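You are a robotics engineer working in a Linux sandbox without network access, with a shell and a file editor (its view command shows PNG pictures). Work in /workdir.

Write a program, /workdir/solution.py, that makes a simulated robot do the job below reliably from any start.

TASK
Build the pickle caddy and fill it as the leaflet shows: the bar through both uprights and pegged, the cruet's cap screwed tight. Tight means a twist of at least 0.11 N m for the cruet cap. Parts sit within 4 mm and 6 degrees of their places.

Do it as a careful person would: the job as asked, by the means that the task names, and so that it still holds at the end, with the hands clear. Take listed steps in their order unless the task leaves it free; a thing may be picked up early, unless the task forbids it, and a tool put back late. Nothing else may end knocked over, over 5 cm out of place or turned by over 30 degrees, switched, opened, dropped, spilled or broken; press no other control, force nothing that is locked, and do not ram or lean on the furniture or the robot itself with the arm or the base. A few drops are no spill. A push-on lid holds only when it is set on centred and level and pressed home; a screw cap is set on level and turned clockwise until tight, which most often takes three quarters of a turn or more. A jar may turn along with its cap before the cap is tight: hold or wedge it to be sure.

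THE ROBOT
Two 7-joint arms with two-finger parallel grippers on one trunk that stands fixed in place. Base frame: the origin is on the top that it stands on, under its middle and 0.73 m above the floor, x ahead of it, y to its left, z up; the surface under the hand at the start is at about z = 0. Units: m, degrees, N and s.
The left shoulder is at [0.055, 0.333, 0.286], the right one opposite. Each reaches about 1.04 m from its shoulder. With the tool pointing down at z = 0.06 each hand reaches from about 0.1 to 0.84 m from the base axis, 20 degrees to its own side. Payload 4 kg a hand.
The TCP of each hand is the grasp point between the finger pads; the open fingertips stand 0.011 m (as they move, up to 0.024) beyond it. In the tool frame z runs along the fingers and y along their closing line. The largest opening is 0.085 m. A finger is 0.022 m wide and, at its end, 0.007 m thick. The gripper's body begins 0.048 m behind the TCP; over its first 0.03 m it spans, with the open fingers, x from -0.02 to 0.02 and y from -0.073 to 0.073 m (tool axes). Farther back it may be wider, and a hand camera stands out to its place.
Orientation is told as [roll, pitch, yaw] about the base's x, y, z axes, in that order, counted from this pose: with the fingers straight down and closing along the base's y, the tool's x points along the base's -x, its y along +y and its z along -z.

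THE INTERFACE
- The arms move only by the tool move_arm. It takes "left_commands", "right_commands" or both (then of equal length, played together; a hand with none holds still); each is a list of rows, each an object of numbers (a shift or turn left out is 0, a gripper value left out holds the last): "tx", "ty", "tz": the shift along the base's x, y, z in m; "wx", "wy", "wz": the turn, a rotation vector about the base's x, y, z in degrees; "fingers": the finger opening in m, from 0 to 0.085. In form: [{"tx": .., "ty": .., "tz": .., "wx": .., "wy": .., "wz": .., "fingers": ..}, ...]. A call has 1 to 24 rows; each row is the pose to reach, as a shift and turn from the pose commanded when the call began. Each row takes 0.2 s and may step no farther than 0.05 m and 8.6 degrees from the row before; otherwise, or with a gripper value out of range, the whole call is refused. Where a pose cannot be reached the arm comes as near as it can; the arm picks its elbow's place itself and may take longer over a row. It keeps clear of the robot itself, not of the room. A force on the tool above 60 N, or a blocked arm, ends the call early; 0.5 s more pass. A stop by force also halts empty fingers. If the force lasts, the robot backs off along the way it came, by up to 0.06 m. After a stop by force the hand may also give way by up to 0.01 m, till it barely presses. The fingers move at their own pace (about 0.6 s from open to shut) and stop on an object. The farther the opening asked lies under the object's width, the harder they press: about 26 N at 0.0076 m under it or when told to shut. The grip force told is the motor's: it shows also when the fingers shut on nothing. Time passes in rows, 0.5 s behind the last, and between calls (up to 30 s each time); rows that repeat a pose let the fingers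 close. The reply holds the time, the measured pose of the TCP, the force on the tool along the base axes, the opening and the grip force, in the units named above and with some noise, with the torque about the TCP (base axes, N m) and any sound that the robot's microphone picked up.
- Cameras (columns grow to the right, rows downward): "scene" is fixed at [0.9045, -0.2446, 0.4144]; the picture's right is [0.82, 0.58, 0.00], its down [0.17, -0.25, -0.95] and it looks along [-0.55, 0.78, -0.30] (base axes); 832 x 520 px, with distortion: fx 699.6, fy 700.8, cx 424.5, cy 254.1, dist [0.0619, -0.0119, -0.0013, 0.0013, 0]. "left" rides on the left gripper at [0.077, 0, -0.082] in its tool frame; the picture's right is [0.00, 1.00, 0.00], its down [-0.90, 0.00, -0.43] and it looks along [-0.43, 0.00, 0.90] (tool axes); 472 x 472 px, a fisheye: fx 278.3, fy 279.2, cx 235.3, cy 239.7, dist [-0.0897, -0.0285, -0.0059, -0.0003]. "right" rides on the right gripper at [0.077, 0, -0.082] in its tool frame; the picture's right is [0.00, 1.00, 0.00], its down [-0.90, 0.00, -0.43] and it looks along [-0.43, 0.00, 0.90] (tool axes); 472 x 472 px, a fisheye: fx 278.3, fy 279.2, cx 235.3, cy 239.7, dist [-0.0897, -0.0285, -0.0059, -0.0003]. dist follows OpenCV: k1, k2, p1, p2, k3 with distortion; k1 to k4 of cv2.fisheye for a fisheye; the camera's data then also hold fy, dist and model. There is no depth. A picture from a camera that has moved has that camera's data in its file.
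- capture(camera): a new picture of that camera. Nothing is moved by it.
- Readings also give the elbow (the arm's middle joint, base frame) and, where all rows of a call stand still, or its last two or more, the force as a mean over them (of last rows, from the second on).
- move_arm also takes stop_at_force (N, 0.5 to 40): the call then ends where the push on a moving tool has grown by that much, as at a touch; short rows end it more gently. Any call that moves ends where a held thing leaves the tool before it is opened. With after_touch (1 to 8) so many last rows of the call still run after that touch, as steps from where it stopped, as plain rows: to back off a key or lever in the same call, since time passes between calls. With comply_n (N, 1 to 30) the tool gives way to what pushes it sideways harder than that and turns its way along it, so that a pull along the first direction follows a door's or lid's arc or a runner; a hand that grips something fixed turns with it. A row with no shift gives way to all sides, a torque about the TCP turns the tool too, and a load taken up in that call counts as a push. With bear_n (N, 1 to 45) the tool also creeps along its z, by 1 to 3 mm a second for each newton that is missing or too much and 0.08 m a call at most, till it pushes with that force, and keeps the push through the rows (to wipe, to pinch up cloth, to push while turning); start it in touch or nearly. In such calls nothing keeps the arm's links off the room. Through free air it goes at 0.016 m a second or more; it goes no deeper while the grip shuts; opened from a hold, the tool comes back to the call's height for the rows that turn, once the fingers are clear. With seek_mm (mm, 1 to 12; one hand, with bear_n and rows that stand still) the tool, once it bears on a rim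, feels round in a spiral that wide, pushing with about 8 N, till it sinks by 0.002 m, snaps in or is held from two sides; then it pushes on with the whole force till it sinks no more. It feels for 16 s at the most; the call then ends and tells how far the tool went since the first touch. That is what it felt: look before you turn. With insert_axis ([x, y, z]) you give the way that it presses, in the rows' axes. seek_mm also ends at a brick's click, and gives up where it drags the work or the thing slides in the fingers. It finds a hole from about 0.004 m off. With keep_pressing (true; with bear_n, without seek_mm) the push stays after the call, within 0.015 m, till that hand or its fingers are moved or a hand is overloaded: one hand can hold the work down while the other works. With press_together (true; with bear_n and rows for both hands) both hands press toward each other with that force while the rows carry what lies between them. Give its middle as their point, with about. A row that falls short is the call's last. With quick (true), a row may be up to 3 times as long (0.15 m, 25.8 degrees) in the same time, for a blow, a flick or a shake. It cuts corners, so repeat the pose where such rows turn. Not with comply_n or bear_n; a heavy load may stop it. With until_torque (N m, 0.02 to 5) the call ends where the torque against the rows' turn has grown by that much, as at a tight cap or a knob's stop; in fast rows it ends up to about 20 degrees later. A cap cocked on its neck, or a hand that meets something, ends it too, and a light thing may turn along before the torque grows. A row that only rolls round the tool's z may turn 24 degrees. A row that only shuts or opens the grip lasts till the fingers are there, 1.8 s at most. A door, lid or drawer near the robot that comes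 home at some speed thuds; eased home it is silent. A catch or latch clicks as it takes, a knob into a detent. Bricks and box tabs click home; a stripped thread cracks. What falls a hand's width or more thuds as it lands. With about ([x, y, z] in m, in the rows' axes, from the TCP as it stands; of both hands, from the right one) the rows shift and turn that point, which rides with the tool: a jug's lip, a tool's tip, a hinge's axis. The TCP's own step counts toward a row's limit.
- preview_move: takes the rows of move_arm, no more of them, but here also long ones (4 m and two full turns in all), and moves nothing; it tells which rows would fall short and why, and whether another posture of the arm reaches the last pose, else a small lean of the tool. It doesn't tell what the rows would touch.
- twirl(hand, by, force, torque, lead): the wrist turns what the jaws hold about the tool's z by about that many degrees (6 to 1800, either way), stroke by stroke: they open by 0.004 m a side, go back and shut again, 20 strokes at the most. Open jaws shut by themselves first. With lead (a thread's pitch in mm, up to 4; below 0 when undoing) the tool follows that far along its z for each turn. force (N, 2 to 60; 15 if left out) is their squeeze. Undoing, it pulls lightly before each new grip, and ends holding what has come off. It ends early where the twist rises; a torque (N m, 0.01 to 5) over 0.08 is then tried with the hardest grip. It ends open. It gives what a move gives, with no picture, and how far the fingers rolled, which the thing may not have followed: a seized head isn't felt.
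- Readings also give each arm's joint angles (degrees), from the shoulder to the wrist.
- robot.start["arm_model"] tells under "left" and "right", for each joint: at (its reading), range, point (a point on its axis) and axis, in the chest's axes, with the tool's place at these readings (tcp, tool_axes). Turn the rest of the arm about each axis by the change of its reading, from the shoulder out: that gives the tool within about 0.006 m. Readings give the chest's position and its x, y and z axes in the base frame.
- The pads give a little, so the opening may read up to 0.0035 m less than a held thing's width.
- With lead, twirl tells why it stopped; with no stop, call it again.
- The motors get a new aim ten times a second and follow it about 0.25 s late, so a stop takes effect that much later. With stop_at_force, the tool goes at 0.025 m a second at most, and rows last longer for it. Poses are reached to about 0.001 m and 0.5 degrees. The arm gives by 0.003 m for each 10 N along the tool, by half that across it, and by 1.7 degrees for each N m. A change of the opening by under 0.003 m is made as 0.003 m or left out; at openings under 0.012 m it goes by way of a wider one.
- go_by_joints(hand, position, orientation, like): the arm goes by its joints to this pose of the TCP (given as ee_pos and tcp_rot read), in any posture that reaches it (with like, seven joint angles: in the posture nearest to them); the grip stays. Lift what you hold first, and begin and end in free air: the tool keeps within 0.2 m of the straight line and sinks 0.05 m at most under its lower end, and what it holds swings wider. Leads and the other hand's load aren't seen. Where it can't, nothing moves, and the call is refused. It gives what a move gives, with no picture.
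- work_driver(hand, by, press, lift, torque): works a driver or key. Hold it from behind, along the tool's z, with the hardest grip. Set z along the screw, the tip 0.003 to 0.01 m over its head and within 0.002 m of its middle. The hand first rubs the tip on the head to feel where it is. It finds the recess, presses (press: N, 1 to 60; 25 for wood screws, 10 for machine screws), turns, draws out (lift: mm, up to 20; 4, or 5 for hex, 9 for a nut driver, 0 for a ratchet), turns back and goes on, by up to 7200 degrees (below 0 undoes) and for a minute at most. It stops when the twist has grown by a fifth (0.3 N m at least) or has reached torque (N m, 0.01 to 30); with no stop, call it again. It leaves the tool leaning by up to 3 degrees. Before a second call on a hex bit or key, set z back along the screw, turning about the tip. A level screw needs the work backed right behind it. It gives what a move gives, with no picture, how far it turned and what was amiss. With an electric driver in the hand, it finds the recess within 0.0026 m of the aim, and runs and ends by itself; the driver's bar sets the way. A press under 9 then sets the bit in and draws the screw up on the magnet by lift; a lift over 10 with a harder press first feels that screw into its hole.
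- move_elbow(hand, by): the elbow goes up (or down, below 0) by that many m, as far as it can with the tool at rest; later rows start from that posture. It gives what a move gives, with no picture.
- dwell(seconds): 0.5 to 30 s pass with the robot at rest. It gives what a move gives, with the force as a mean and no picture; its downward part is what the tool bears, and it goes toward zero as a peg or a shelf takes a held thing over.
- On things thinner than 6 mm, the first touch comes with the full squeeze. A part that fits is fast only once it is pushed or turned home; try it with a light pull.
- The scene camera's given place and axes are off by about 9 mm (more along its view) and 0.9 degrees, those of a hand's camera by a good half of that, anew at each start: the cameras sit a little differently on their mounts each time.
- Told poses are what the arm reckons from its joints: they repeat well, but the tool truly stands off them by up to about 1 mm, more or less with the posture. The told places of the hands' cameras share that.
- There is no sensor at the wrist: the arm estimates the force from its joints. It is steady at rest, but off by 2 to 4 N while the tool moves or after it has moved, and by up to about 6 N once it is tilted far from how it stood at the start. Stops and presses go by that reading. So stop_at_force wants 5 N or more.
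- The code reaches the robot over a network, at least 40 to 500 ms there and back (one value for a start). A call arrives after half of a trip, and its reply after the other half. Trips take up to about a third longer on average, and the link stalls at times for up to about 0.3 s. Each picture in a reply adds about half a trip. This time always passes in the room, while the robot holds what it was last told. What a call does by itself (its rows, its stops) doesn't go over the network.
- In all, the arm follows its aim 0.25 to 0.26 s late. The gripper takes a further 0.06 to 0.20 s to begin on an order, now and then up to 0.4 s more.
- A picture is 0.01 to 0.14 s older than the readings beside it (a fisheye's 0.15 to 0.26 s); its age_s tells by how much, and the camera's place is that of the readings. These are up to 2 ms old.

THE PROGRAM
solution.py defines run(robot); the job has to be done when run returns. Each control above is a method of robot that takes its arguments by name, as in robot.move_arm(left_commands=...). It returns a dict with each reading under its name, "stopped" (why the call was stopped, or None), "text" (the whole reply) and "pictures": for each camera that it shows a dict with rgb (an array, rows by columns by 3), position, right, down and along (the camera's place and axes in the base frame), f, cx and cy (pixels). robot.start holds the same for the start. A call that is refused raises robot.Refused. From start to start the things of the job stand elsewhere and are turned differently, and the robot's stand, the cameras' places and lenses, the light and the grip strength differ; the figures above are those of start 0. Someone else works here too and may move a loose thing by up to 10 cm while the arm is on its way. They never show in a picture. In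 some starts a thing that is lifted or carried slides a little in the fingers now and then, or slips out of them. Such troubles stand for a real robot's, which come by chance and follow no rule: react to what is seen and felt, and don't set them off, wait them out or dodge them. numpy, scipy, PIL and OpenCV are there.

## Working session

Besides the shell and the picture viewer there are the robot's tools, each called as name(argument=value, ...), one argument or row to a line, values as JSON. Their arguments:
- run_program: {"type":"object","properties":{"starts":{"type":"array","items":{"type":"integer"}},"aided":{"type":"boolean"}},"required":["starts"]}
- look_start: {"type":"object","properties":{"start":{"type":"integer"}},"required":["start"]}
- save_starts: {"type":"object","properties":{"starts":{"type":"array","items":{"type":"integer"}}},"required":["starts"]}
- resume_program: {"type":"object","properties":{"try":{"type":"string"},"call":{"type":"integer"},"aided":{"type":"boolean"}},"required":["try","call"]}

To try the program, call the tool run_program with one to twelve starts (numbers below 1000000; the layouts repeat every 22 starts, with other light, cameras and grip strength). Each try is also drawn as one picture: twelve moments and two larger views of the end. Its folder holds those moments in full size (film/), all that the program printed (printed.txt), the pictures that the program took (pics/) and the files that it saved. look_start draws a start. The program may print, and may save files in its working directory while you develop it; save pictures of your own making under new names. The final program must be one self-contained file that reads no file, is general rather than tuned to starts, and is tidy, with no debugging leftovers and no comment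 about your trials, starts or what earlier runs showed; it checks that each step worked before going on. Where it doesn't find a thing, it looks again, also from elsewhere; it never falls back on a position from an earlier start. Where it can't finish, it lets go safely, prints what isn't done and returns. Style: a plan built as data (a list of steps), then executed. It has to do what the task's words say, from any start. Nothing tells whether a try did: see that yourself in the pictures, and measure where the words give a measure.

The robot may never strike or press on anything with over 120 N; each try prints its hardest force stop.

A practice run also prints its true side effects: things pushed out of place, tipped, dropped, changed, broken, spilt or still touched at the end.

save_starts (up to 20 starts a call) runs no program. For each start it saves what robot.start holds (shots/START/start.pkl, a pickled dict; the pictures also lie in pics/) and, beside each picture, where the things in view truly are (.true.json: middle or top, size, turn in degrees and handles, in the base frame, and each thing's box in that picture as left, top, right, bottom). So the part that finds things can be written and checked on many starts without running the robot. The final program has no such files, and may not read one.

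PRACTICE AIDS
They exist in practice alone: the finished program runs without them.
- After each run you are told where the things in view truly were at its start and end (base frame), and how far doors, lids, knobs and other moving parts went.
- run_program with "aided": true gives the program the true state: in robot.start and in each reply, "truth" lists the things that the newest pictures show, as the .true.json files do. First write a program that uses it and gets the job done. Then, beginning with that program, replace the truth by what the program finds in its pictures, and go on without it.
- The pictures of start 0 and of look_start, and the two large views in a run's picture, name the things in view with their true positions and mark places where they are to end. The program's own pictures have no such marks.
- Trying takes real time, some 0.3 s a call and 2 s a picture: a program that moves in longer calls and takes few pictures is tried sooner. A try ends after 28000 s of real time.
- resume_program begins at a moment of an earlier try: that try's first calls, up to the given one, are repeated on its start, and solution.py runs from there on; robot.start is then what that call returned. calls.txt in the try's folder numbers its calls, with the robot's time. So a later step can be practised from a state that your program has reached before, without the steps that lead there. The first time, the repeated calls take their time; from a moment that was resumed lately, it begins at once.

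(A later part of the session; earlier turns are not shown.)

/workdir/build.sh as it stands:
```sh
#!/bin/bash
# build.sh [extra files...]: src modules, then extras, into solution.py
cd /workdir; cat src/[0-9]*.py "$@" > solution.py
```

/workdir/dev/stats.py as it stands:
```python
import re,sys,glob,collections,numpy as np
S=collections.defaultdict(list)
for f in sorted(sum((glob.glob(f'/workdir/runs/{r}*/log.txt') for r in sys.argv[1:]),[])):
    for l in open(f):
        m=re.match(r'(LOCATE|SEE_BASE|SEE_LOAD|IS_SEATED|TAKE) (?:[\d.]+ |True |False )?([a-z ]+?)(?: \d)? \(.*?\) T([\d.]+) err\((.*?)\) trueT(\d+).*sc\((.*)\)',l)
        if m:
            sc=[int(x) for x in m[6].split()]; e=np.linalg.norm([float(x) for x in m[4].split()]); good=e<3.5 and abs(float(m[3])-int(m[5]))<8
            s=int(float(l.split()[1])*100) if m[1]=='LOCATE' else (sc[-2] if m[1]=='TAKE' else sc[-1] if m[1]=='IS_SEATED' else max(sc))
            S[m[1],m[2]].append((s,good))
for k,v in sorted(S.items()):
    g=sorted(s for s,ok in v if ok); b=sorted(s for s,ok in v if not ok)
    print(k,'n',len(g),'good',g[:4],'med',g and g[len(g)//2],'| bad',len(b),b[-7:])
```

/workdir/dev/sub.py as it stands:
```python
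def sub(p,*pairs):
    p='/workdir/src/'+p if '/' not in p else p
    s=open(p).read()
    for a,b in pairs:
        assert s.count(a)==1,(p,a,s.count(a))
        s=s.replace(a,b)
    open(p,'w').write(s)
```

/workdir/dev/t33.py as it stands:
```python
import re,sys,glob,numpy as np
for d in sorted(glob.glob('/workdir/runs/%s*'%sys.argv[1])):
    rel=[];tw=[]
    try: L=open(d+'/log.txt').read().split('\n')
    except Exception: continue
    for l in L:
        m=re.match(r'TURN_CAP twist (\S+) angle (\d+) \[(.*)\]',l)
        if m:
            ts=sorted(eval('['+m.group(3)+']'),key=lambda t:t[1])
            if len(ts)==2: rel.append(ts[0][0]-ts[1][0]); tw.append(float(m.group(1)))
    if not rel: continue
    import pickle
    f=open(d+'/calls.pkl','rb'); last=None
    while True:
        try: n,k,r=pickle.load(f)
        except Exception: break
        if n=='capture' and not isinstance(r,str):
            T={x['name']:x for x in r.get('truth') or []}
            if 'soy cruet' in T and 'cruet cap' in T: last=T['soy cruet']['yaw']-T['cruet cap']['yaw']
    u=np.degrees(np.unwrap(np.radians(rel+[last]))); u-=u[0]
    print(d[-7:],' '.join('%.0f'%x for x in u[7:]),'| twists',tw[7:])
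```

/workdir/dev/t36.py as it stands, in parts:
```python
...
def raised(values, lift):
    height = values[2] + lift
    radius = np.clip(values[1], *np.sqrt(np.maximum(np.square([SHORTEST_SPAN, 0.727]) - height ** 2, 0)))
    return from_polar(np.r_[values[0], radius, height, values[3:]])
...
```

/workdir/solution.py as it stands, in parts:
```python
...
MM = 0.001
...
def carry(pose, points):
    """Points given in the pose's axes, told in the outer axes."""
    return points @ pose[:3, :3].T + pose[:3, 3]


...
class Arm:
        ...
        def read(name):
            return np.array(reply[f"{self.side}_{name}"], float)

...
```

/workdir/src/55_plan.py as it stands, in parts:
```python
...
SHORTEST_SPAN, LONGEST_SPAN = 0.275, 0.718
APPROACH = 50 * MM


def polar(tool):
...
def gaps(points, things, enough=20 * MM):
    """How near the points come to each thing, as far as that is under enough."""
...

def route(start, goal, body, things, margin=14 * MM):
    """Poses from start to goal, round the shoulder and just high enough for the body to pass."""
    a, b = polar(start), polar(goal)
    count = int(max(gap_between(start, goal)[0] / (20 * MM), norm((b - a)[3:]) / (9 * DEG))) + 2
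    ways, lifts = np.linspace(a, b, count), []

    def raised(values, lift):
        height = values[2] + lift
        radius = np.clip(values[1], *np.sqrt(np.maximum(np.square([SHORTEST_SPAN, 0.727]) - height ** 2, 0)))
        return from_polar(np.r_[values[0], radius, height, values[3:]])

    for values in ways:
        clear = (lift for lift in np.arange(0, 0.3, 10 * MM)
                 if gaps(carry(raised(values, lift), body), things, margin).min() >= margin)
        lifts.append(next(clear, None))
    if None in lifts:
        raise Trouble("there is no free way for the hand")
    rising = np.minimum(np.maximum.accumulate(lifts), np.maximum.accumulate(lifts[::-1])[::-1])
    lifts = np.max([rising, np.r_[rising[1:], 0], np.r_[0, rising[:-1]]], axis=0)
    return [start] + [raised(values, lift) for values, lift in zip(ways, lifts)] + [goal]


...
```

```bash
cd /workdir/dev; export OMP_NUM_THREADS=1 OPENBLAS_NUM_THREADS=1; python3 - <<'EOF'
from sub import sub
sub('55_plan.py',('''        clear = (lift for lift in np.arange(0, 0.3, 10 * MM)
                 if gaps(carry(raised(values, lift), body), things, margin).min() >= margin)
''','''        clear = (lift for margin, lift in itertools.product(MARGINS, np.arange(0, 0.3, 10 * MM))
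                 if gaps(carry(raised(values, lift), body), things, margin).min() >= margin)
'''),('def route(start, goal, body, things, margin=14 * MM):','def route(start, goal, body, things):'),
('''APPROACH = 50 * MM
''','''APPROACH = 50 * MM
MARGINS = 14 * MM, 4 * MM  # the room that is kept on the way, and the least that will do
'''))
EOF
python3 t36.py | grep -B1 -e '---' | head -1; grep -n "route(" ../src/*.py; cd ..; ./build.sh dev/trace.py; python3 -c "import ast;ast.parse(open('solution.py').read())"; awk 'length>120' src/*.py; python3 -m pyflakes src/../solution.py 2>/dev/null | head
```

```text
34
../src/55_plan.py:82:def route(start, goal, body, things):
../src/58_hand.py:55:            self.arm.play(rows_through(route(self.arm.pose, goal, np.vstack(body), self.others(self.load))), opening)
```

run_program(
  starts=[62,56,65,66,67,68,69,70,71,72,73,74],
  aided=true,
)

```text
start 62: the program ran to its end; ended at 1204 s after 643 calls; force stops 0; side effects: none; picture: runs/031_start62/film.png
truly, at the start (base frame, m): caddy base middle [0.408, 0.648, 0.024], turned 94.0 degrees; white pickle crock middle [0.277, 0.479, 0.038], turned 89.0 degrees; blue pickle crock middle [0.27, 0.886, 0.038], turned -127.0 degrees; soy cruet middle [0.244, 0.377, 0.049], turned -3.0 degrees; chilli shaker middle [0.261, 0.811, 0.052], turned 0.0 degrees; caddy upright middle [0.392, 0.462, 0.085], turned 89.0 degrees; locking peg middle [0.42, 0.372, 0.038], turned 89.0 degrees; caddy upright middle [0.398, 0.862, 0.085], turned 89.0 degrees; locking peg middle [0.43, 0.952, 0.038], turned 89.0 degrees; carrying bar middle [0.215, 0.665, 0.02], turned 89.0 degrees; white crock lid middle [0.353, 0.285, 0.02], turned -45.0 degrees; blue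 crock lid middle [0.195, 0.973, 0.025], turned -178.0 degrees; cruet cap middle [0.155, 0.358, 0.02], turned -38.0 degrees; pickle caddy leaflet middle [0.05, 0.698, 0.133], turned 89.0 degrees; teal t-shirt middle [0.278, -0.09, 0.022], its own corners (two of the hem, then the upper outer ends) [[0.329, -0.067, 0.003], [0.274, -0.096, 0.002], [0.246, -0.028, 0.001], [0.322, -0.205, 0.002]], the middle of its top edge [0.233, -0.125, 0.002], 22% lying open; hand mill leaflet middle [-0.177, 0.87, 0.133], turned 90.0 degrees
truly, at the end (base frame, m): caddy base middle [0.408, 0.649, 0.024], turned 94.0 degrees; white pickle crock middle [0.445, 0.616, 0.044], turned 111.0 degrees; blue pickle crock middle [0.441, 0.688, 0.044], turned -129.0 degrees; soy cruet middle [0.374, 0.61, 0.055], turned -55.0 degrees; chilli shaker middle [0.37, 0.683, 0.058], turned -18.0 degrees; caddy upright middle [0.402, 0.738, 0.091], turned 94.0 degrees; locking peg middle [0.42, 0.372, 0.038], turned 89.0 degrees; caddy upright middle [0.414, 0.56, 0.091], turned 94.0 degrees; locking peg middle [0.462, 0.753, 0.04], turned -131.0 degrees; carrying bar middle [0.408, 0.647, 0.142], turned 94.0 degrees; white crock lid middle [0.446, 0.616, 0.077], turned 11.0 degrees; blue crock lid middle [0.441, 0.689, 0.077], turned 170.0 degrees; black board middle [0.325, 0.663, 0.015], turned 89.0 degrees; folded yellow t-shirt middle [0.335, -0.395, 0.031], turned 91.0 degrees; teal t-shirt middle [0.278, -0.09, 0.022], its own corners (two of the hem, then the upper outer ends) [[0.329, -0.067, 0.003], [0.274, -0.096, 0.002], [0.246, -0.028, 0.001], [0.322, -0.205, 0.002]], the middle of its top edge [0.233, -0.125, 0.002], 22% lying open; folded yellow t-shirt middle [0.325, -0.399, 0.01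], turned 89.0 degrees
peg 1: the peg 1 slipped out of the fingers
peg 1: the peg 1 cannot be reached
peg 1: the peg 1 cannot be reached
peg 1: the peg 1 cannot be reached
peg 1: the peg 1 cannot be reached
peg 1: the peg 1 cannot be reached
peg 1: the peg 1 cannot be reached
peg 1: the peg 1 cannot be reached
not done: peg 1, peg 2

start 56: the program ran to its end; ended at 1102 s after 651 calls; force stops 0; side effects: none; picture: runs/031_start56/film.png
truly, at the start (base frame, m): caddy base middle [0.452, 0.703, 0.024], turned -104.0 degrees; white pickle crock middle [0.348, 0.51, 0.038], turned 108.0 degrees; blue pickle crock middle [0.302, 0.821, 0.038], turned -84.0 degrees; soy cruet middle [0.483, 0.213, 0.023], turned 1.0 degrees; chilli shaker middle [0.215, 0.999, 0.052], turned 119.0 degrees; caddy upright middle [0.43, 0.451, 0.085], turned 90.0 degrees; locking peg middle [0.46, 0.361, 0.038], turned 90.0 degrees; caddy upright middle [0.428, 0.851, 0.085], turned 90.0 degrees; locking peg middle [0.458, 0.941, 0.038], turned 90.0 degrees; carrying bar middle [0.249, 0.65, 0.02], turned 90.0 degrees; white crock lid middle [0.324, 0.356, 0.025], turned 0.0 degrees; blue crock lid middle [0.201, 0.926, 0.023], turned 174.0 degrees; cruet cap middle [0.153, 0.344, 0.012], turned -27.0 degrees; pickle caddy leaflet middle [0.095, 0.65, 0.133], turned 90.0 degrees; black board middle [0.359, 0.651, 0.015], turned 90.0 degrees; teal t-shirt middle [0.328, -0.09, 0.022], its own corners (two of the hem, then the upper outer ends) [[0.379, -0.067, 0.003], [0.324, -0.096, 0.002], [0.296, -0.028, 0.001], [0.372, -0.205, 0.002]], the middle of its top edge [0.283, -0.125, 0.002], 22% lying open
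truly, at the end (base frame, m): caddy base middle [0.453, 0.705, 0.024], turned -104.0 degrees; white pickle crock middle [0.428, 0.749, 0.044], turned 156.0 degrees; blue pickle crock middle [0.41, 0.678, 0.044], turned -80.0 degrees; soy cruet middle [0.496, 0.731, 0.055], turned -48.0 degrees; chilli shaker middle [0.48, 0.661, 0.058], turned 96.0 degrees; caddy upright middle [0.431, 0.618, 0.091], turned 76.0 degrees; locking peg middle [0.477, 0.802, 0.154], turned 75.0 degrees; caddy upright middle [0.475, 0.79, 0.091], turned 76.0 degrees; locking peg middle [0.429, 0.61, 0.154], turned 76.0 degrees; carrying bar middle [0.453, 0.706, 0.142], turned 76.0 degrees; white crock lid middle [0.428, 0.749, 0.077], turned 33.0 degrees; blue crock lid middle [0.411, 0.678, 0.077], turned 131.0 degrees; cruet cap middle [0.496, 0.731, 0.094], turned 86.0 degrees; black board middle [0.359, 0.651, 0.015], turned 90.0 degrees; teal t-shirt middle [0.328, -0.09, 0.022], its own corners (two of the hem, then the upper outer ends) [[0.379, -0.067, 0.003], [0.324, -0.096, 0.002], [0.296, -0.028, 0.001], [0.372, -0.205, 0.002]], the middle of its top edge [0.283, -0.125, 0.002], 22% lying open; folded yellow t-shirt middle [0.385, -0.395, 0.031], turned 91.0 degrees
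the caddy is built and filled

start 65: the program ran to its end; ended at 1101 s after 641 calls; force stops 0; side effects: none; picture: runs/031_start65/film.png
truly, at the start (base frame, m): caddy base middle [0.39, 0.55, 0.024], turned 90.0 degrees; white pickle crock middle [0.347, 0.347, 0.038], turned 28.0 degrees; blue pickle crock middle [0.541, 0.803, 0.033], turned 151.0 degrees; soy cruet middle [0.474, 0.167, 0.037], turned -154.0 degrees; chilli shaker middle [0.512, 0.894, 0.052], turned -69.0 degrees; caddy upright middle [0.44, 0.35, 0.085], turned 90.0 degrees; locking peg middle [0.47, 0.26, 0.038], turned 90.0 degrees; caddy upright middle [0.44, 0.75, 0.085], turned 90.0 degrees; locking peg middle [0.47, 0.84, 0.038], turned 90.0 degrees; carrying bar middle [0.26, 0.55, 0.02], turned 90.0 degrees; white crock lid middle [0.378, 0.244, 0.025], turned -59.0 degrees; blue crock lid middle [0.288, 0.779, 0.025], turned 32.0 degrees; cruet cap middle [0.225, 0.281, 0.026], turned -48.0 degrees; black board middle [0.37, 0.55, 0.015], turned 90.0 degrees; teal t-shirt middle [0.328, -0.19, 0.022], its own corners (two of the hem, then the upper outer ends) [[0.379, -0.167, 0.003], [0.324, -0.196, 0.002], [0.296, -0.128, 0.001], [0.372, -0.305, 0.002]], the middle of its top edge [0.283, -0.225, 0.002], 22% lying open; pickle caddy leaflet middle [0.091, 0.643, 0.133], turned 88.0 degrees
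truly, at the end (base frame, m): caddy base middle [0.39, 0.551, 0.024], turned 90.0 degrees; white pickle crock middle [0.425, 0.515, 0.044], turned 58.0 degrees; blue pickle crock middle [0.425, 0.588, 0.044], turned -179.0 degrees; soy cruet middle [0.354, 0.515, 0.055], turned 163.0 degrees; chilli shaker middle [0.353, 0.587, 0.058], turned -69.0 degrees; caddy upright middle [0.39, 0.64, 0.091], turned 89.0 degrees; locking peg middle [0.391, 0.649, 0.154], turned 90.0 degrees; caddy upright middle [0.389, 0.462, 0.091], turned 90.0 degrees; locking peg middle [0.389, 0.451, 0.154], turned 89.0 degrees; carrying bar middle [0.39, 0.55, 0.142], turned 89.0 degrees; white crock lid middle [0.424, 0.514, 0.077], turned -31.0 degrees; blue crock lid middle [0.425, 0.588, 0.077], turned 21.0 degrees; cruet cap middle [0.354, 0.515, 0.094], turned -65.0 degrees; black board middle [0.37, 0.55, 0.015], turned 90.0 degrees; teal t-shirt middle [0.328, -0.19, 0.022], its own corners (two of the hem, then the upper outer ends) [[0.379, -0.167, 0.003], [0.324, -0.196, 0.002], [0.296, -0.128, 0.001], [0.372, -0.305, 0.002]], the middle of its top edge [0.283, -0.225, 0.002], 22% lying open; pickle caddy leaflet middle [0.091, 0.643, 0.133], turned 88.0 degrees
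the caddy is built and filled

start 66: the program ran to its end; ended at 1023 s after 656 calls; force stops 0; side effects: none; picture: runs/031_start66/film.png
truly, at the start (base frame, m): caddy base middle [0.35, 0.693, 0.024], turned 86.0 degrees; white pickle crock middle [0.337, 0.479, 0.038], turned -11.0 degrees; blue pickle crock middle [0.362, 0.98, 0.038], turned 179.0 degrees; soy cruet middle [0.479, 0.212, 0.023], turned -10.0 degrees; chilli shaker middle [0.514, 0.738, 0.052], turned 63.0 degrees; caddy upright middle [0.44, 0.45, 0.085], turned 90.0 degrees; locking peg middle [0.47, 0.36, 0.038], turned 90.0 degrees; caddy upright middle [0.44, 0.85, 0.085], turned 90.0 degrees; locking peg middle [0.47, 0.94, 0.038], turned 90.0 degrees; carrying bar middle [0.228, 0.587, 0.02], turned 95.0 degrees; white crock lid middle [0.285, 0.317, 0.025], turned 106.0 degrees; blue crock lid middle [0.274, 0.875, 0.025], turned 106.0 degrees; cruet cap middle [0.249, 0.386, 0.026], turned 41.0 degrees; pickle caddy leaflet middle [0.089, 0.653, 0.133], turned 91.0 degrees; teal t-shirt middle [0.328, -0.09, 0.022], its own corners (two of the hem, then the upper outer ends) [[0.379, -0.067, 0.003], [0.324, -0.096, 0.002], [0.296, -0.028, 0.001], [0.372, -0.205, 0.002]], the middle of its top edge [0.283, -0.125, 0.002], 22% lying open; black board middle [0.37, 0.65, 0.015], turned 90.0 degrees
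truly, at the end (base frame, m): caddy base middle [0.35, 0.694, 0.024], turned 86.0 degrees; white pickle crock middle [0.382, 0.655, 0.044], turned 9.0 degrees; blue pickle crock middle [0.388, 0.728, 0.044], turned 145.0 degrees; soy cruet middle [0.312, 0.66, 0.055], turned -144.0 degrees; chilli shaker middle [0.317, 0.733, 0.058], turned 67.0 degrees; caddy upright middle [0.356, 0.782, 0.091], turned 86.0 degrees; locking peg middle [0.357, 0.794, 0.154], turned 86.0 degrees; caddy upright middle [0.344, 0.605, 0.091], turned 86.0 degrees; locking peg middle [0.343, 0.597, 0.154], turned 86.0 degrees; carrying bar middle [0.35, 0.695, 0.142], turned 86.0 degrees; white crock lid middle [0.382, 0.655, 0.077], turned 147.0 degrees; blue crock lid middle [0.387, 0.727, 0.077], turned 89.0 degrees; cruet cap middle [0.312, 0.66, 0.094], turned -144.0 degrees; black board middle [0.37, 0.65, 0.015], turned 90.0 degrees; teal t-shirt middle [0.328, -0.09, 0.022], its own corners (two of the hem, then the upper outer ends) [[0.379, -0.067, 0.003], [0.324, -0.096, 0.002], [0.296, -0.028, 0.001], [0.372, -0.205, 0.002]], the middle of its top edge [0.283, -0.125, 0.002], 22% lying open; folded yellow t-shirt middle [0.385, -0.395, 0.031], turned 91.0 degrees
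the caddy is built and filled

start 67: the program ran to its end; ended at 1126 s after 732 calls; force stops 0; side effects: none; picture: runs/031_start67/film.png
truly, at the start (base frame, m): caddy base middle [0.361, 0.687, 0.024], turned 80.0 degrees; white pickle crock middle [0.312, 0.487, 0.038], turned 96.0 degrees; blue pickle crock middle [0.309, 0.855, 0.038], turned 66.0 degrees; soy cruet middle [0.316, 0.275, 0.023], turned 179.0 degrees; chilli shaker middle [0.224, 1.123, 0.017], turned -2.0 degrees; caddy upright middle [0.406, 0.501, 0.085], turned 90.0 degrees; locking peg middle [0.436, 0.411, 0.038], turned 90.0 degrees; caddy upright middle [0.405, 0.901, 0.085], turned 90.0 degrees; locking peg middle [0.434, 0.991, 0.038], turned 90.0 degrees; carrying bar middle [0.225, 0.7, 0.02], turned 90.0 degrees; white crock lid middle [0.43, 0.332, 0.022], turned 49.0 degrees; blue crock lid middle [0.232, 0.976, 0.025], turned 117.0 degrees; cruet cap middle [0.207, 0.512, 0.026], turned 81.0 degrees; pickle caddy leaflet middle [0.059, 0.643, 0.133], turned 92.0 degrees; teal t-shirt middle [0.278, -0.04, 0.022], its own corners (two of the hem, then the upper outer ends) [[0.329, -0.017, 0.003], [0.274, -0.046, 0.002], [0.246, 0.022, 0.001], [0.322, -0.155, 0.002]], the middle of its top edge [0.233, -0.075, 0.002], 22% lying open; hand mill leaflet middle [-0.177, 0.92, 0.133], turned 90.0 degrees
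truly, at the end (base frame, m): caddy base middle [0.361, 0.691, 0.024], turned 79.0 degrees; white pickle crock middle [0.389, 0.649, 0.044], turned 85.0 degrees; blue pickle crock middle [0.402, 0.72, 0.044], turned 55.0 degrees; soy cruet middle [0.319, 0.661, 0.055], turned -170.0 degrees; chilli shaker middle [0.332, 0.733, 0.058], turned 76.0 degrees; caddy upright middle [0.377, 0.778, 0.091], turned 79.0 degrees; locking peg middle [0.379, 0.789, 0.154], turned 79.0 degrees; caddy upright middle [0.344, 0.603, 0.091], turned 79.0 degrees; locking peg middle [0.343, 0.595, 0.154], turned 79.0 degrees; carrying bar middle [0.361, 0.692, 0.142], turned 80.0 degrees; white crock lid middle [0.388, 0.649, 0.077], turned 111.0 degrees; blue crock lid middle [0.402, 0.721, 0.077], turned 95.0 degrees; cruet cap middle [0.319, 0.661, 0.094], turned -43.0 degrees; black board middle [0.335, 0.7, 0.015], turned 90.0 degrees; folded yellow t-shirt middle [0.335, -0.345, 0.031], turned 91.0 degrees; folded yellow t-shirt middle [0.325, -0.349, 0.01], turned 89.0 degrees
the caddy is built and filled

start 68: the program ran to its end; ended at 1193 s after 712 calls; force stops 0; side effects: none; picture: runs/031_start68/film.png
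truly, at the start (base frame, m): caddy base middle [0.381, 0.657, 0.024], turned 95.0 degrees; white pickle crock middle [0.239, 0.504, 0.038], turned 91.0 degrees; blue pickle crock middle [0.276, 0.832, 0.038], turned -172.0 degrees; soy cruet middle [0.266, 0.4, 0.049], turned 88.0 degrees; chilli shaker middle [0.411, 0.902, 0.052], turned -34.0 degrees; caddy upright middle [0.354, 0.492, 0.085], turned 91.0 degrees; locking peg middle [0.386, 0.402, 0.038], turned 91.0 degrees; caddy upright middle [0.345, 0.892, 0.085], turned 91.0 degrees; locking peg middle [0.372, 0.982, 0.038], turned 91.0 degrees; carrying bar middle [0.169, 0.687, 0.02], turned 91.0 degrees; white crock lid middle [0.385, 0.321, 0.021], turned 113.0 degrees; blue crock lid middle [0.099, 1.003, 0.019], turned -22.0 degrees; cruet cap middle [0.167, 0.476, 0.026], turned -95.0 degrees; pickle caddy leaflet middle [-0.005, 0.694, 0.133], turned 91.0 degrees; teal t-shirt middle [0.228, -0.04, 0.022], its own corners (two of the hem, then the upper outer ends) [[0.279, -0.017, 0.003], [0.224, -0.046, 0.002], [0.196, 0.022, 0.001], [0.272, -0.155, 0.002]], the middle of its top edge [0.183, -0.075, 0.002], 22% lying open; black board middle [0.279, 0.69, 0.015], turned 91.0 degrees
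truly, at the end (base frame, m): caddy base middle [0.381, 0.659, 0.024], turned 95.0 degrees; white pickle crock middle [0.419, 0.626, 0.044], turned 96.0 degrees; blue pickle crock middle [0.413, 0.699, 0.044], turned -171.0 degrees; soy cruet middle [0.349, 0.621, 0.055], turned -176.0 degrees; chilli shaker middle [0.342, 0.692, 0.058], turned -39.0 degrees; caddy upright middle [0.373, 0.747, 0.091], turned 95.0 degrees; locking peg middle [0.373, 0.758, 0.154], turned 94.0 degrees; caddy upright middle [0.388, 0.57, 0.091], turned 95.0 degrees; locking peg middle [0.389, 0.561, 0.154], turned 95.0 degrees; carrying bar middle [0.381, 0.659, 0.142], turned 95.0 degrees; white crock lid middle [0.419, 0.626, 0.077], turned 175.0 degrees; blue crock lid middle [0.413, 0.698, 0.077], turned -31.0 degrees; cruet cap middle [0.349, 0.621, 0.094], turned -99.0 degrees; black board middle [0.279, 0.69, 0.015], turned 91.0 degrees; folded yellow t-shirt middle [0.285, -0.345, 0.031], turned 91.0 degrees; folded yellow t-shirt middle [0.275, -0.349, 0.01], turned 89.0 degrees
white crock: the white crock is no longer where it was
the caddy is built and filled

start 69: the program ran to its end; ended at 982 s after 623 calls; force stops 0; side effects: none; picture: runs/031_start69/film.png
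truly, at the start (base frame, m): caddy base middle [0.358, 0.597, 0.024], turned 3.0 degrees; white pickle crock middle [0.483, 0.415, 0.035], turned -168.0 degrees; blue pickle crock middle [0.275, 0.785, 0.038], turned 90.0 degrees; soy cruet middle [0.368, 0.216, 0.037], turned 124.0 degrees; chilli shaker middle [0.299, 0.719, 0.052], turned 33.0 degrees; caddy upright middle [0.39, 0.4, 0.085], turned 90.0 degrees; locking peg middle [0.42, 0.31, 0.038], turned 90.0 degrees; caddy upright middle [0.39, 0.8, 0.085], turned 90.0 degrees; locking peg middle [0.42, 0.89, 0.038], turned 90.0 degrees; carrying bar middle [0.21, 0.6, 0.02], turned 90.0 degrees; white crock lid middle [0.233, 0.274, 0.025], turned 94.0 degrees; blue crock lid middle [0.195, 0.84, 0.025], turned 79.0 degrees; cruet cap middle [0.152, 0.353, 0.014], turned 93.0 degrees; pickle caddy leaflet middle [0.045, 0.675, 0.133], turned 90.0 degrees; teal t-shirt middle [0.278, -0.14, 0.022], its own corners (two of the hem, then the upper outer ends) [[0.329, -0.117, 0.003], [0.274, -0.146, 0.002], [0.246, -0.078, 0.001], [0.322, -0.255, 0.002]], the middle of its top edge [0.233, -0.175, 0.002], 22% lying open; black board middle [0.32, 0.6, 0.015], turned 90.0 degrees
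truly, at the end (base frame, m): caddy base middle [0.359, 0.598, 0.024], turned 3.0 degrees; white pickle crock middle [0.325, 0.561, 0.044], turned -154.0 degrees; blue pickle crock middle [0.397, 0.565, 0.044], turned 2.0 degrees; soy cruet middle [0.321, 0.632, 0.055], turned 28.0 degrees; chilli shaker middle [0.393, 0.636, 0.058], turned -3.0 degrees; caddy upright middle [0.271, 0.593, 0.091], turned 3.0 degrees; locking peg middle [0.261, 0.593, 0.154], turned -177.0 degrees; caddy upright middle [0.448, 0.603, 0.091], turned 3.0 degrees; locking peg middle [0.459, 0.604, 0.154], turned -177.0 degrees; carrying bar middle [0.36, 0.598, 0.142], turned -177.0 degrees; white crock lid middle [0.325, 0.562, 0.077], turned 146.0 degrees; blue crock lid middle [0.397, 0.565, 0.077], turned 57.0 degrees; cruet cap middle [0.321, 0.632, 0.094], turned -14.0 degrees; black board middle [0.32, 0.6, 0.015], turned 90.0 degrees; teal t-shirt middle [0.278, -0.14, 0.022], its own corners (two of the hem, then the upper outer ends) [[0.329, -0.117, 0.003], [0.274, -0.146, 0.002], [0.246, -0.078, 0.001], [0.322, -0.255, 0.002]], the middle of its top edge [0.233, -0.175, 0.002], 22% lying open; folded yellow t-shirt middle [0.335, -0.445, 0.031], turned 91.0 degrees
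the caddy is built and filled

start 70: the program ran to its end; ended at 951 s after 635 calls; force stops 0; side effects: none; picture: runs/031_start70/film.png
truly, at the start (base frame, m): caddy base middle [0.466, 0.584, 0.024], turned 99.0 degrees; white pickle crock middle [0.325, 0.465, 0.038], turned 90.0 degrees; blue pickle crock middle [0.31, 0.873, 0.038], turned 101.0 degrees; soy cruet middle [0.352, 0.265, 0.037], turned 88.0 degrees; chilli shaker middle [0.304, 0.942, 0.052], turned 21.0 degrees; caddy upright middle [0.44, 0.45, 0.085], turned 90.0 degrees; locking peg middle [0.47, 0.36, 0.038], turned 90.0 degrees; caddy upright middle [0.44, 0.85, 0.085], turned 90.0 degrees; locking peg middle [0.47, 0.94, 0.038], turned 90.0 degrees; carrying bar middle [0.26, 0.65, 0.02], turned 90.0 degrees; white crock lid middle [0.311, 0.341, 0.025], turned 8.0 degrees; blue crock lid middle [0.196, 0.964, 0.019], turned -42.0 degrees; cruet cap middle [0.205, 0.335, 0.02], turned 98.0 degrees; black board middle [0.37, 0.65, 0.015], turned 90.0 degrees; teal t-shirt middle [0.328, -0.09, 0.022], its own corners (two of the hem, then the upper outer ends) [[0.379, -0.067, 0.003], [0.324, -0.096, 0.002], [0.296, -0.028, 0.001], [0.372, -0.205, 0.002]], the middle of its top edge [0.283, -0.125, 0.002], 22% lying open; pickle caddy leaflet middle [0.104, 0.661, 0.133], turned 91.0 degrees
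truly, at the end (base frame, m): caddy base middle [0.466, 0.585, 0.024], turned 98.0 degrees; white pickle crock middle [0.507, 0.554, 0.044], turned 99.0 degrees; blue pickle crock middle [0.496, 0.626, 0.044], turned 130.0 degrees; soy cruet middle [0.436, 0.543, 0.055], turned -139.0 degrees; chilli shaker middle [0.426, 0.616, 0.058], turned -14.0 degrees; caddy upright middle [0.453, 0.673, 0.091], turned 98.0 degrees; locking peg middle [0.451, 0.683, 0.154], turned 98.0 degrees; caddy upright middle [0.479, 0.497, 0.091], turned 98.0 degrees; locking peg middle [0.48, 0.488, 0.154], turned 99.0 degrees; carrying bar middle [0.466, 0.585, 0.142], turned 98.0 degrees; white crock lid middle [0.507, 0.554, 0.077], turned 36.0 degrees; blue crock lid middle [0.495, 0.626, 0.077], turned -47.0 degrees; cruet cap middle [0.436, 0.543, 0.094], turned -65.0 degrees; black board middle [0.37, 0.65, 0.015], turned 90.0 degrees; teal t-shirt middle [0.328, -0.09, 0.022], its own corners (two of the hem, then the upper outer ends) [[0.379, -0.067, 0.003], [0.324, -0.096, 0.002], [0.296, -0.028, 0.001], [0.372, -0.205, 0.002]], the middle of its top edge [0.283, -0.125, 0.002], 22% lying open; folded yellow t-shirt middle [0.385, -0.395, 0.031], turned 91.0 degrees
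the caddy is built and filled

start 71: the program ran to its end; ended at 1314 s after 673 calls; force stops 0; side effects: none; picture: runs/031_start71/film.png
truly, at the start (base frame, m): caddy base middle [0.43, 0.686, 0.024], turned 87.0 degrees; white pickle crock middle [0.541, 0.471, 0.033], turned -96.0 degrees; blue pickle crock middle [0.379, 1.023, 0.034], turned 104.0 degrees; soy cruet middle [0.346, 0.266, 0.037], turned -144.0 degrees; chilli shaker middle [0.351, 0.913, 0.052], turned -130.0 degrees; caddy upright middle [0.44, 0.45, 0.085], turned 90.0 degrees; locking peg middle [0.47, 0.36, 0.038], turned 90.0 degrees; caddy upright middle [0.44, 0.85, 0.085], turned 90.0 degrees; locking peg middle [0.47, 0.94, 0.038], turned 90.0 degrees; carrying bar middle [0.246, 0.674, 0.02], turned 104.0 degrees; white crock lid middle [0.26, 0.313, 0.025], turned -88.0 degrees; blue crock lid middle [0.266, 0.892, 0.025], turned -61.0 degrees; cruet cap middle [0.236, 0.428, 0.026], turned -158.0 degrees; pickle caddy leaflet middle [0.091, 0.626, 0.133], turned 91.0 degrees; teal t-shirt middle [0.328, -0.09, 0.022], its own corners (two of the hem, then the upper outer ends) [[0.379, -0.067, 0.003], [0.324, -0.096, 0.002], [0.296, -0.028, 0.001], [0.372, -0.205, 0.002]], the middle of its top edge [0.283, -0.125, 0.002], 22% lying open; black board middle [0.37, 0.65, 0.015], turned 90.0 degrees
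truly, at the end (base frame, m): caddy base middle [0.431, 0.688, 0.024], turned 86.0 degrees; white pickle crock middle [0.464, 0.65, 0.044], turned -84.0 degrees; blue pickle crock middle [0.468, 0.722, 0.044], turned 25.0 degrees; soy cruet middle [0.392, 0.654, 0.055], turned 41.0 degrees; chilli shaker middle [0.397, 0.727, 0.058], turned -147.0 degrees; caddy upright middle [0.436, 0.777, 0.091], turned 86.0 degrees; locking peg middle [0.438, 0.787, 0.154], turned 86.0 degrees; caddy upright middle [0.425, 0.599, 0.091], turned 86.0 degrees; locking peg middle [0.424, 0.59, 0.154], turned 86.0 degrees; carrying bar middle [0.431, 0.689, 0.142], turned 86.0 degrees; white crock lid middle [0.464, 0.65, 0.077], turned -45.0 degrees; blue crock lid middle [0.468, 0.723, 0.077], turned -46.0 degrees; cruet cap middle [0.392, 0.654, 0.094], turned 42.0 degrees; black board middle [0.37, 0.65, 0.015], turned 90.0 degrees; teal t-shirt middle [0.328, -0.09, 0.022], its own corners (two of the hem, then the upper outer ends) [[0.379, -0.067, 0.003], [0.324, -0.096, 0.002], [0.296, -0.028, 0.001], [0.372, -0.205, 0.002]], the middle of its top edge [0.283, -0.125, 0.002], 22% lying open; folded yellow t-shirt middle [0.385, -0.395, 0.031], turned 91.0 degrees
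peg 2: the peg 2 did not go into its seat
the caddy is built and filled

start 72: the program ran to its end; ended at 1213 s after 680 calls; force stops 0; side effects: none; picture: runs/031_start72/film.png
truly, at the start (base frame, m): caddy base middle [0.406, 0.684, 0.024], turned 1.0 degrees; white pickle crock middle [0.355, 0.441, 0.038], turned 5.0 degrees; blue pickle crock middle [0.33, 0.852, 0.038], turned -83.0 degrees; soy cruet middle [0.402, 0.306, 0.049], turned -98.0 degrees; chilli shaker middle [0.4, 1.076, 0.017], turned 3.0 degrees; caddy upright middle [0.445, 0.449, 0.085], turned 91.0 degrees; locking peg middle [0.477, 0.359, 0.038], turned 91.0 degrees; caddy upright middle [0.439, 0.848, 0.085], turned 91.0 degrees; locking peg middle [0.467, 0.939, 0.038], turned 91.0 degrees; carrying bar middle [0.272, 0.565, 0.02], turned -88.0 degrees; white crock lid middle [0.306, 0.267, 0.019], turned 141.0 degrees; blue crock lid middle [0.192, 0.964, 0.019], turned 62.0 degrees; cruet cap middle [0.212, 0.388, 0.02], turned 99.0 degrees; pickle caddy leaflet middle [0.102, 0.649, 0.133], turned 91.0 degrees; teal t-shirt middle [0.328, -0.09, 0.022], its own corners (two of the hem, then the upper outer ends) [[0.379, -0.067, 0.003], [0.324, -0.096, 0.002], [0.296, -0.028, 0.001], [0.372, -0.205, 0.002]], the middle of its top edge [0.283, -0.125, 0.002], 22% lying open; black board middle [0.372, 0.647, 0.015], turned 91.0 degrees
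truly, at the end (base frame, m): caddy base middle [0.408, 0.686, 0.024], turned 1.0 degrees; white pickle crock middle [0.372, 0.65, 0.044], turned -15.0 degrees; blue pickle crock middle [0.445, 0.651, 0.044], turned -138.0 degrees; soy cruet middle [0.371, 0.721, 0.055], turned 44.0 degrees; chilli shaker middle [0.445, 0.722, 0.058], turned 35.0 degrees; caddy upright middle [0.32, 0.685, 0.091], turned 1.0 degrees; locking peg middle [0.31, 0.685, 0.154], turned -179.0 degrees; caddy upright middle [0.497, 0.687, 0.091], turned 1.0 degrees; locking peg middle [0.508, 0.686, 0.154], turned 1.0 degrees; carrying bar middle [0.409, 0.685, 0.142], turned 1.0 degrees; white crock lid middle [0.372, 0.65, 0.077], turned -141.0 degrees; blue crock lid middle [0.444, 0.652, 0.077], turned 47.0 degrees; cruet cap middle [0.371, 0.721, 0.094], turned -21.0 degrees; black board middle [0.372, 0.647, 0.015], turned 91.0 degrees; teal t-shirt middle [0.328, -0.09, 0.022], its own corners (two of the hem, then the upper outer ends) [[0.379, -0.067, 0.003], [0.324, -0.096, 0.002], [0.296, -0.028, 0.001], [0.372, -0.205, 0.002]], the middle of its top edge [0.283, -0.125, 0.002], 22% lying open; folded yellow t-shirt middle [0.385, -0.395, 0.031], turned 91.0 degrees
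the caddy is built and filled

start 73: the program ran to its end; ended at 1092 s after 726 calls; force stops 0; side effects: none; picture: runs/031_start73/film.png
truly, at the start (base frame, m): caddy base middle [0.363, 0.609, 0.024], turned -95.0 degrees; white pickle crock middle [0.253, 0.405, 0.038], turned -65.0 degrees; blue pickle crock middle [0.492, 0.935, 0.033], turned -23.0 degrees; soy cruet middle [0.294, 0.21, 0.037], turned -93.0 degrees; chilli shaker middle [0.302, 0.898, 0.052], turned 142.0 degrees; caddy upright middle [0.39, 0.4, 0.085], turned 90.0 degrees; locking peg middle [0.42, 0.31, 0.038], turned 90.0 degrees; caddy upright middle [0.39, 0.8, 0.085], turned 90.0 degrees; locking peg middle [0.42, 0.89, 0.038], turned 90.0 degrees; carrying bar middle [0.218, 0.691, 0.02], turned -89.0 degrees; white crock lid middle [0.305, 0.284, 0.025], turned -93.0 degrees; blue crock lid middle [0.198, 0.863, 0.025], turned -175.0 degrees; cruet cap middle [0.151, 0.297, 0.014], turned -119.0 degrees; pickle caddy leaflet middle [0.046, 0.649, 0.133], turned 89.0 degrees; teal t-shirt middle [0.278, -0.14, 0.022], its own corners (two of the hem, then the upper outer ends) [[0.329, -0.117, 0.003], [0.274, -0.146, 0.002], [0.246, -0.078, 0.001], [0.322, -0.255, 0.002]], the middle of its top edge [0.233, -0.175, 0.002], 22% lying open; black board middle [0.32, 0.6, 0.015], turned 90.0 degrees
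truly, at the end (base frame, m): caddy base middle [0.365, 0.612, 0.024], turned -96.0 degrees; white pickle crock middle [0.334, 0.651, 0.044], turned 96.0 degrees; blue pickle crock middle [0.328, 0.58, 0.044], turned 5.0 degrees; soy cruet middle [0.404, 0.643, 0.055], turned -43.0 degrees; chilli shaker middle [0.399, 0.573, 0.058], turned 106.0 degrees; caddy upright middle [0.357, 0.524, 0.091], turned 84.0 degrees; locking peg middle [0.374, 0.712, 0.154], turned 84.0 degrees; caddy upright middle [0.374, 0.701, 0.091], turned 85.0 degrees; locking peg middle [0.356, 0.515, 0.154], turned 84.0 degrees; carrying bar middle [0.365, 0.613, 0.142], turned -96.0 degrees; white crock lid middle [0.333, 0.652, 0.077], turned 135.0 degrees; blue crock lid middle [0.328, 0.58, 0.077], turned -172.0 degrees; cruet cap middle [0.404, 0.643, 0.094], turned -51.0 degrees; black board middle [0.32, 0.6, 0.015], turned 90.0 degrees; teal t-shirt middle [0.278, -0.14, 0.022], its own corners (two of the hem, then the upper outer ends) [[0.329, -0.117, 0.003], [0.274, -0.146, 0.002], [0.246, -0.078, 0.001], [0.322, -0.255, 0.002]], the middle of its top edge [0.233, -0.175, 0.002], 22% lying open; folded yellow t-shirt middle [0.335, -0.445, 0.031], turned 91.0 degrees
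white lid: the white lid slipped out of the fingers
the caddy is built and filled

start 74: the program ran to its end; ended at 873 s after 580 calls; force stops 0; side effects: none; picture: runs/031_start74/film.png
truly, at the start (base frame, m): caddy base middle [0.445, 0.618, 0.024], turned -10.0 degrees; white pickle crock middle [0.323, 0.482, 0.038], turned 90.0 degrees; blue pickle crock middle [0.321, 0.826, 0.038], turned -56.0 degrees; soy cruet middle [0.354, 0.395, 0.049], turned 3.0 degrees; chilli shaker middle [0.478, 0.753, 0.052], turned -178.0 degrees; caddy upright middle [0.438, 0.467, 0.085], turned 90.0 degrees; locking peg middle [0.468, 0.377, 0.038], turned 90.0 degrees; caddy upright middle [0.436, 0.867, 0.085], turned 90.0 degrees; locking peg middle [0.466, 0.957, 0.038], turned 90.0 degrees; carrying bar middle [0.257, 0.667, 0.02], turned 90.0 degrees; white crock lid middle [0.439, 0.291, 0.02], turned 26.0 degrees; blue crock lid middle [0.262, 0.967, 0.025], turned -76.0 degrees; cruet cap middle [0.236, 0.445, 0.026], turned 40.0 degrees; pickle caddy leaflet middle [0.094, 0.634, 0.133], turned 92.0 degrees; teal t-shirt middle [0.328, -0.09, 0.022], its own corners (two of the hem, then the upper outer ends) [[0.379, -0.067, 0.003], [0.324, -0.096, 0.002], [0.296, -0.028, 0.001], [0.372, -0.205, 0.002]], the middle of its top edge [0.283, -0.125, 0.002], 22% lying open; black board middle [0.367, 0.667, 0.015], turned 90.0 degrees
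truly, at the end (base frame, m): caddy base middle [0.446, 0.62, 0.024], turned -10.0 degrees; white pickle crock middle [0.405, 0.592, 0.044], turned 28.0 degrees; blue pickle crock middle [0.475, 0.58, 0.044], turned -115.0 degrees; soy cruet middle [0.416, 0.661, 0.055], turned -116.0 degrees; chilli shaker middle [0.489, 0.649, 0.058], turned 141.0 degrees; caddy upright middle [0.533, 0.605, 0.091], turned -10.0 degrees; locking peg middle [0.351, 0.638, 0.154], turned 170.0 degrees; caddy upright middle [0.359, 0.636, 0.091], turned -10.0 degrees; locking peg middle [0.545, 0.604, 0.154], turned -10.0 degrees; carrying bar middle [0.448, 0.62, 0.142], turned 170.0 degrees; white crock lid middle [0.404, 0.592, 0.077], turned 63.0 degrees; blue crock lid middle [0.475, 0.58, 0.077], turned -114.0 degrees; cruet cap middle [0.416, 0.661, 0.094], turned -90.0 degrees; black board middle [0.367, 0.667, 0.015], turned 90.0 degrees; teal t-shirt middle [0.328, -0.09, 0.022], its own corners (two of the hem, then the upper outer ends) [[0.379, -0.067, 0.003], [0.324, -0.096, 0.002], [0.296, -0.028, 0.001], [0.372, -0.205, 0.002]], the middle of its top edge [0.283, -0.125, 0.002], 22% lying open; folded yellow t-shirt middle [0.385, -0.395, 0.031], turned 91.0 degrees
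cruet: the cruet is no longer where it was
the caddy is built and filled
```

```bash
cd /workdir; ls; wc -l src/*; export OMP_NUM_THREADS=1 OPENBLAS_NUM_THREADS=1; python3 dev/t33.py 031; python3 dev/stats.py 031
```

```text
build.sh
dev
lg.sh
pics
runs
shots
solution.py
src
start0
tab.py
tab2.py
   260 src/10_geometry.py
    93 src/20_parts.py
   133 src/30_views.py
   155 src/35_fit.py
   307 src/40_find.py
   109 src/50_arm.py
   227 src/55_plan.py
   132 src/58_hand.py
   359 src/60_work.py
   413 src/70_steps.py
  2188 total
start56 622 707 720 720 720 720 | twists [0.05, 0.06, 0.18, 0.15, 0.17]
start62 622 708 711 714 714 720 720 | twists [0.06, 0.13, 0.1, 0.12, 0.15, 0.17]
start65 618 703 711 720 720 719 719 719 720 720 720 720 | twists [0.06, 0.0, 0.19, 0.05, 0.09, 0.07, 0.13, 0.06, 0.07, 0.1, 0.15]
start66 625 701 713 720 719 719 719 720 719 | twists [0.03, 0.12, 0.18, 0.11, 0.08, 0.14, 0.11, 0.15]
start67 617 705 713 719 719 719 720 720 719 720 719 719 719 719 | twists [0.11, 0.08, 0.13, 0.09, 0.11, 0.09, 0.16, 0.1, 0.11, 0.03, 0.1, 0.08, 0.11]
start68 618 701 713 713 715 715 715 716 718 719 719 720 720 720 | twists [0.09, 0.09, 0.12, 0.09, 0.17, 0.12, 0.02, 0.06, 0.06, 0.07, 0.1, 0.04, 0.12]
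start69 616 700 720 720 720 720 | twists [-0.07, 0.15, 0.09, 0.17, 0.14]
start70 617 701 712 712 714 720 719 719 720 | twists [0.08, 0.1, 0.14, 0.11, 0.12, 0.05, 0.14, 0.16]
start71 622 704 712 714 720 720 | twists [0.06, 0.08, 0.13, 0.13, 0.13]
start72 599 687 715 720 721 720 720 720 720 | twists [0.03, 0.12, 0.08, 0.12, 0.09, 0.14, 0.14, 0.16]
start73 614 698 720 720 720 719 719 720 720 720 720 720 | twists [0.04, 0.11, 0.1, -0.03, 0.21, 0.12, 0.1, 0.09, 0.15, 0.08, 0.15]
start74 615 701 720 720 720 721 | twists [0.03, 0.07, 0.15, 0.21, 0.29]
('IS_SEATED', 'blue crock') n 12 good [58, 63, 63, 66] med 72 | bad 0 []
('IS_SEATED', 'blue lid') n 23 good [68, 71, 72, 72] med 75 | bad 0 []
('IS_SEATED', 'cap') n 35 good [74, 75, 76, 76] med 81 | bad 0 []
('IS_SEATED', 'cruet') n 12 good [47, 47, 48, 48] med 56 | bad 0 []
('IS_SEATED', 'peg') n 43 good [54, 57, 60, 60] med 75 | bad 1 [63]
('IS_SEATED', 'shaker') n 23 good [41, 48, 51, 60] med 66 | bad 0 []
('IS_SEATED', 'upright') n 46 good [66, 71, 72, 73] med 83 | bad 0 []
('IS_SEATED', 'white crock') n 12 good [75, 80, 81, 83] med 84 | bad 0 []
('IS_SEATED', 'white lid') n 23 good [59, 63, 63, 64] med 78 | bad 0 []
('LOCATE', 'bar') n 14 good [55, 59, 60, 60] med 68 | bad 0 []
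('LOCATE', 'blue crock') n 15 good [61, 63, 64, 65] med 68 | bad 0 []
('LOCATE', 'blue lid') n 16 good [67, 68, 73, 77] med 82 | bad 0 []
('LOCATE', 'cap') n 25 good [61, 65, 71, 72] med 81 | bad 0 []
('LOCATE', 'cruet') n 17 good [50, 53, 54, 55] med 61 | bad 0 []
('LOCATE', 'peg') n 32 good [64, 67, 67, 67] med 75 | bad 0 []
('LOCATE', 'shaker') n 16 good [55, 59, 59, 59] med 69 | bad 0 []
('LOCATE', 'upright') n 24 good [79, 79, 82, 84] med 86 | bad 0 []
('LOCATE', 'white crock') n 16 good [72, 73, 74, 75] med 80 | bad 0 []
('LOCATE', 'white lid') n 24 good [72, 78, 78, 79] med 84 | bad 2 [60, 66]
('SEE_BASE', 'base') n 681 good [13, 16, 22, 30] med 87 | bad 1 [71]
('TAKE', 'bar') n 28 good [56, 56, 61, 63] med 82 | bad 0 []
('TAKE', 'blue crock') n 15 good [61, 61, 62, 64] med 68 | bad 0 []
('TAKE', 'blue lid') n 16 good [74, 77, 78, 78] med 79 | bad 0 []
('TAKE', 'cap') n 21 good [64, 67, 69, 69] med 79 | bad 0 []
('TAKE', 'cruet') n 15 good [41, 49, 50, 50] med 55 | bad 0 []
('TAKE', 'peg') n 24 good [73, 74, 76, 77] med 88 | bad 0 []
('TAKE', 'shaker') n 16 good [54, 61, 70, 73] med 76 | bad 0 []
('TAKE', 'upright') n 24 good [80, 83, 83, 84] med 90 | bad 0 []
('TAKE', 'white crock') n 14 good [66, 67, 68, 69] med 74 | bad 0 []
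('TAKE', 'white lid') n 24 good [69, 70, 73, 75] med 82 | bad 1 [62]
```

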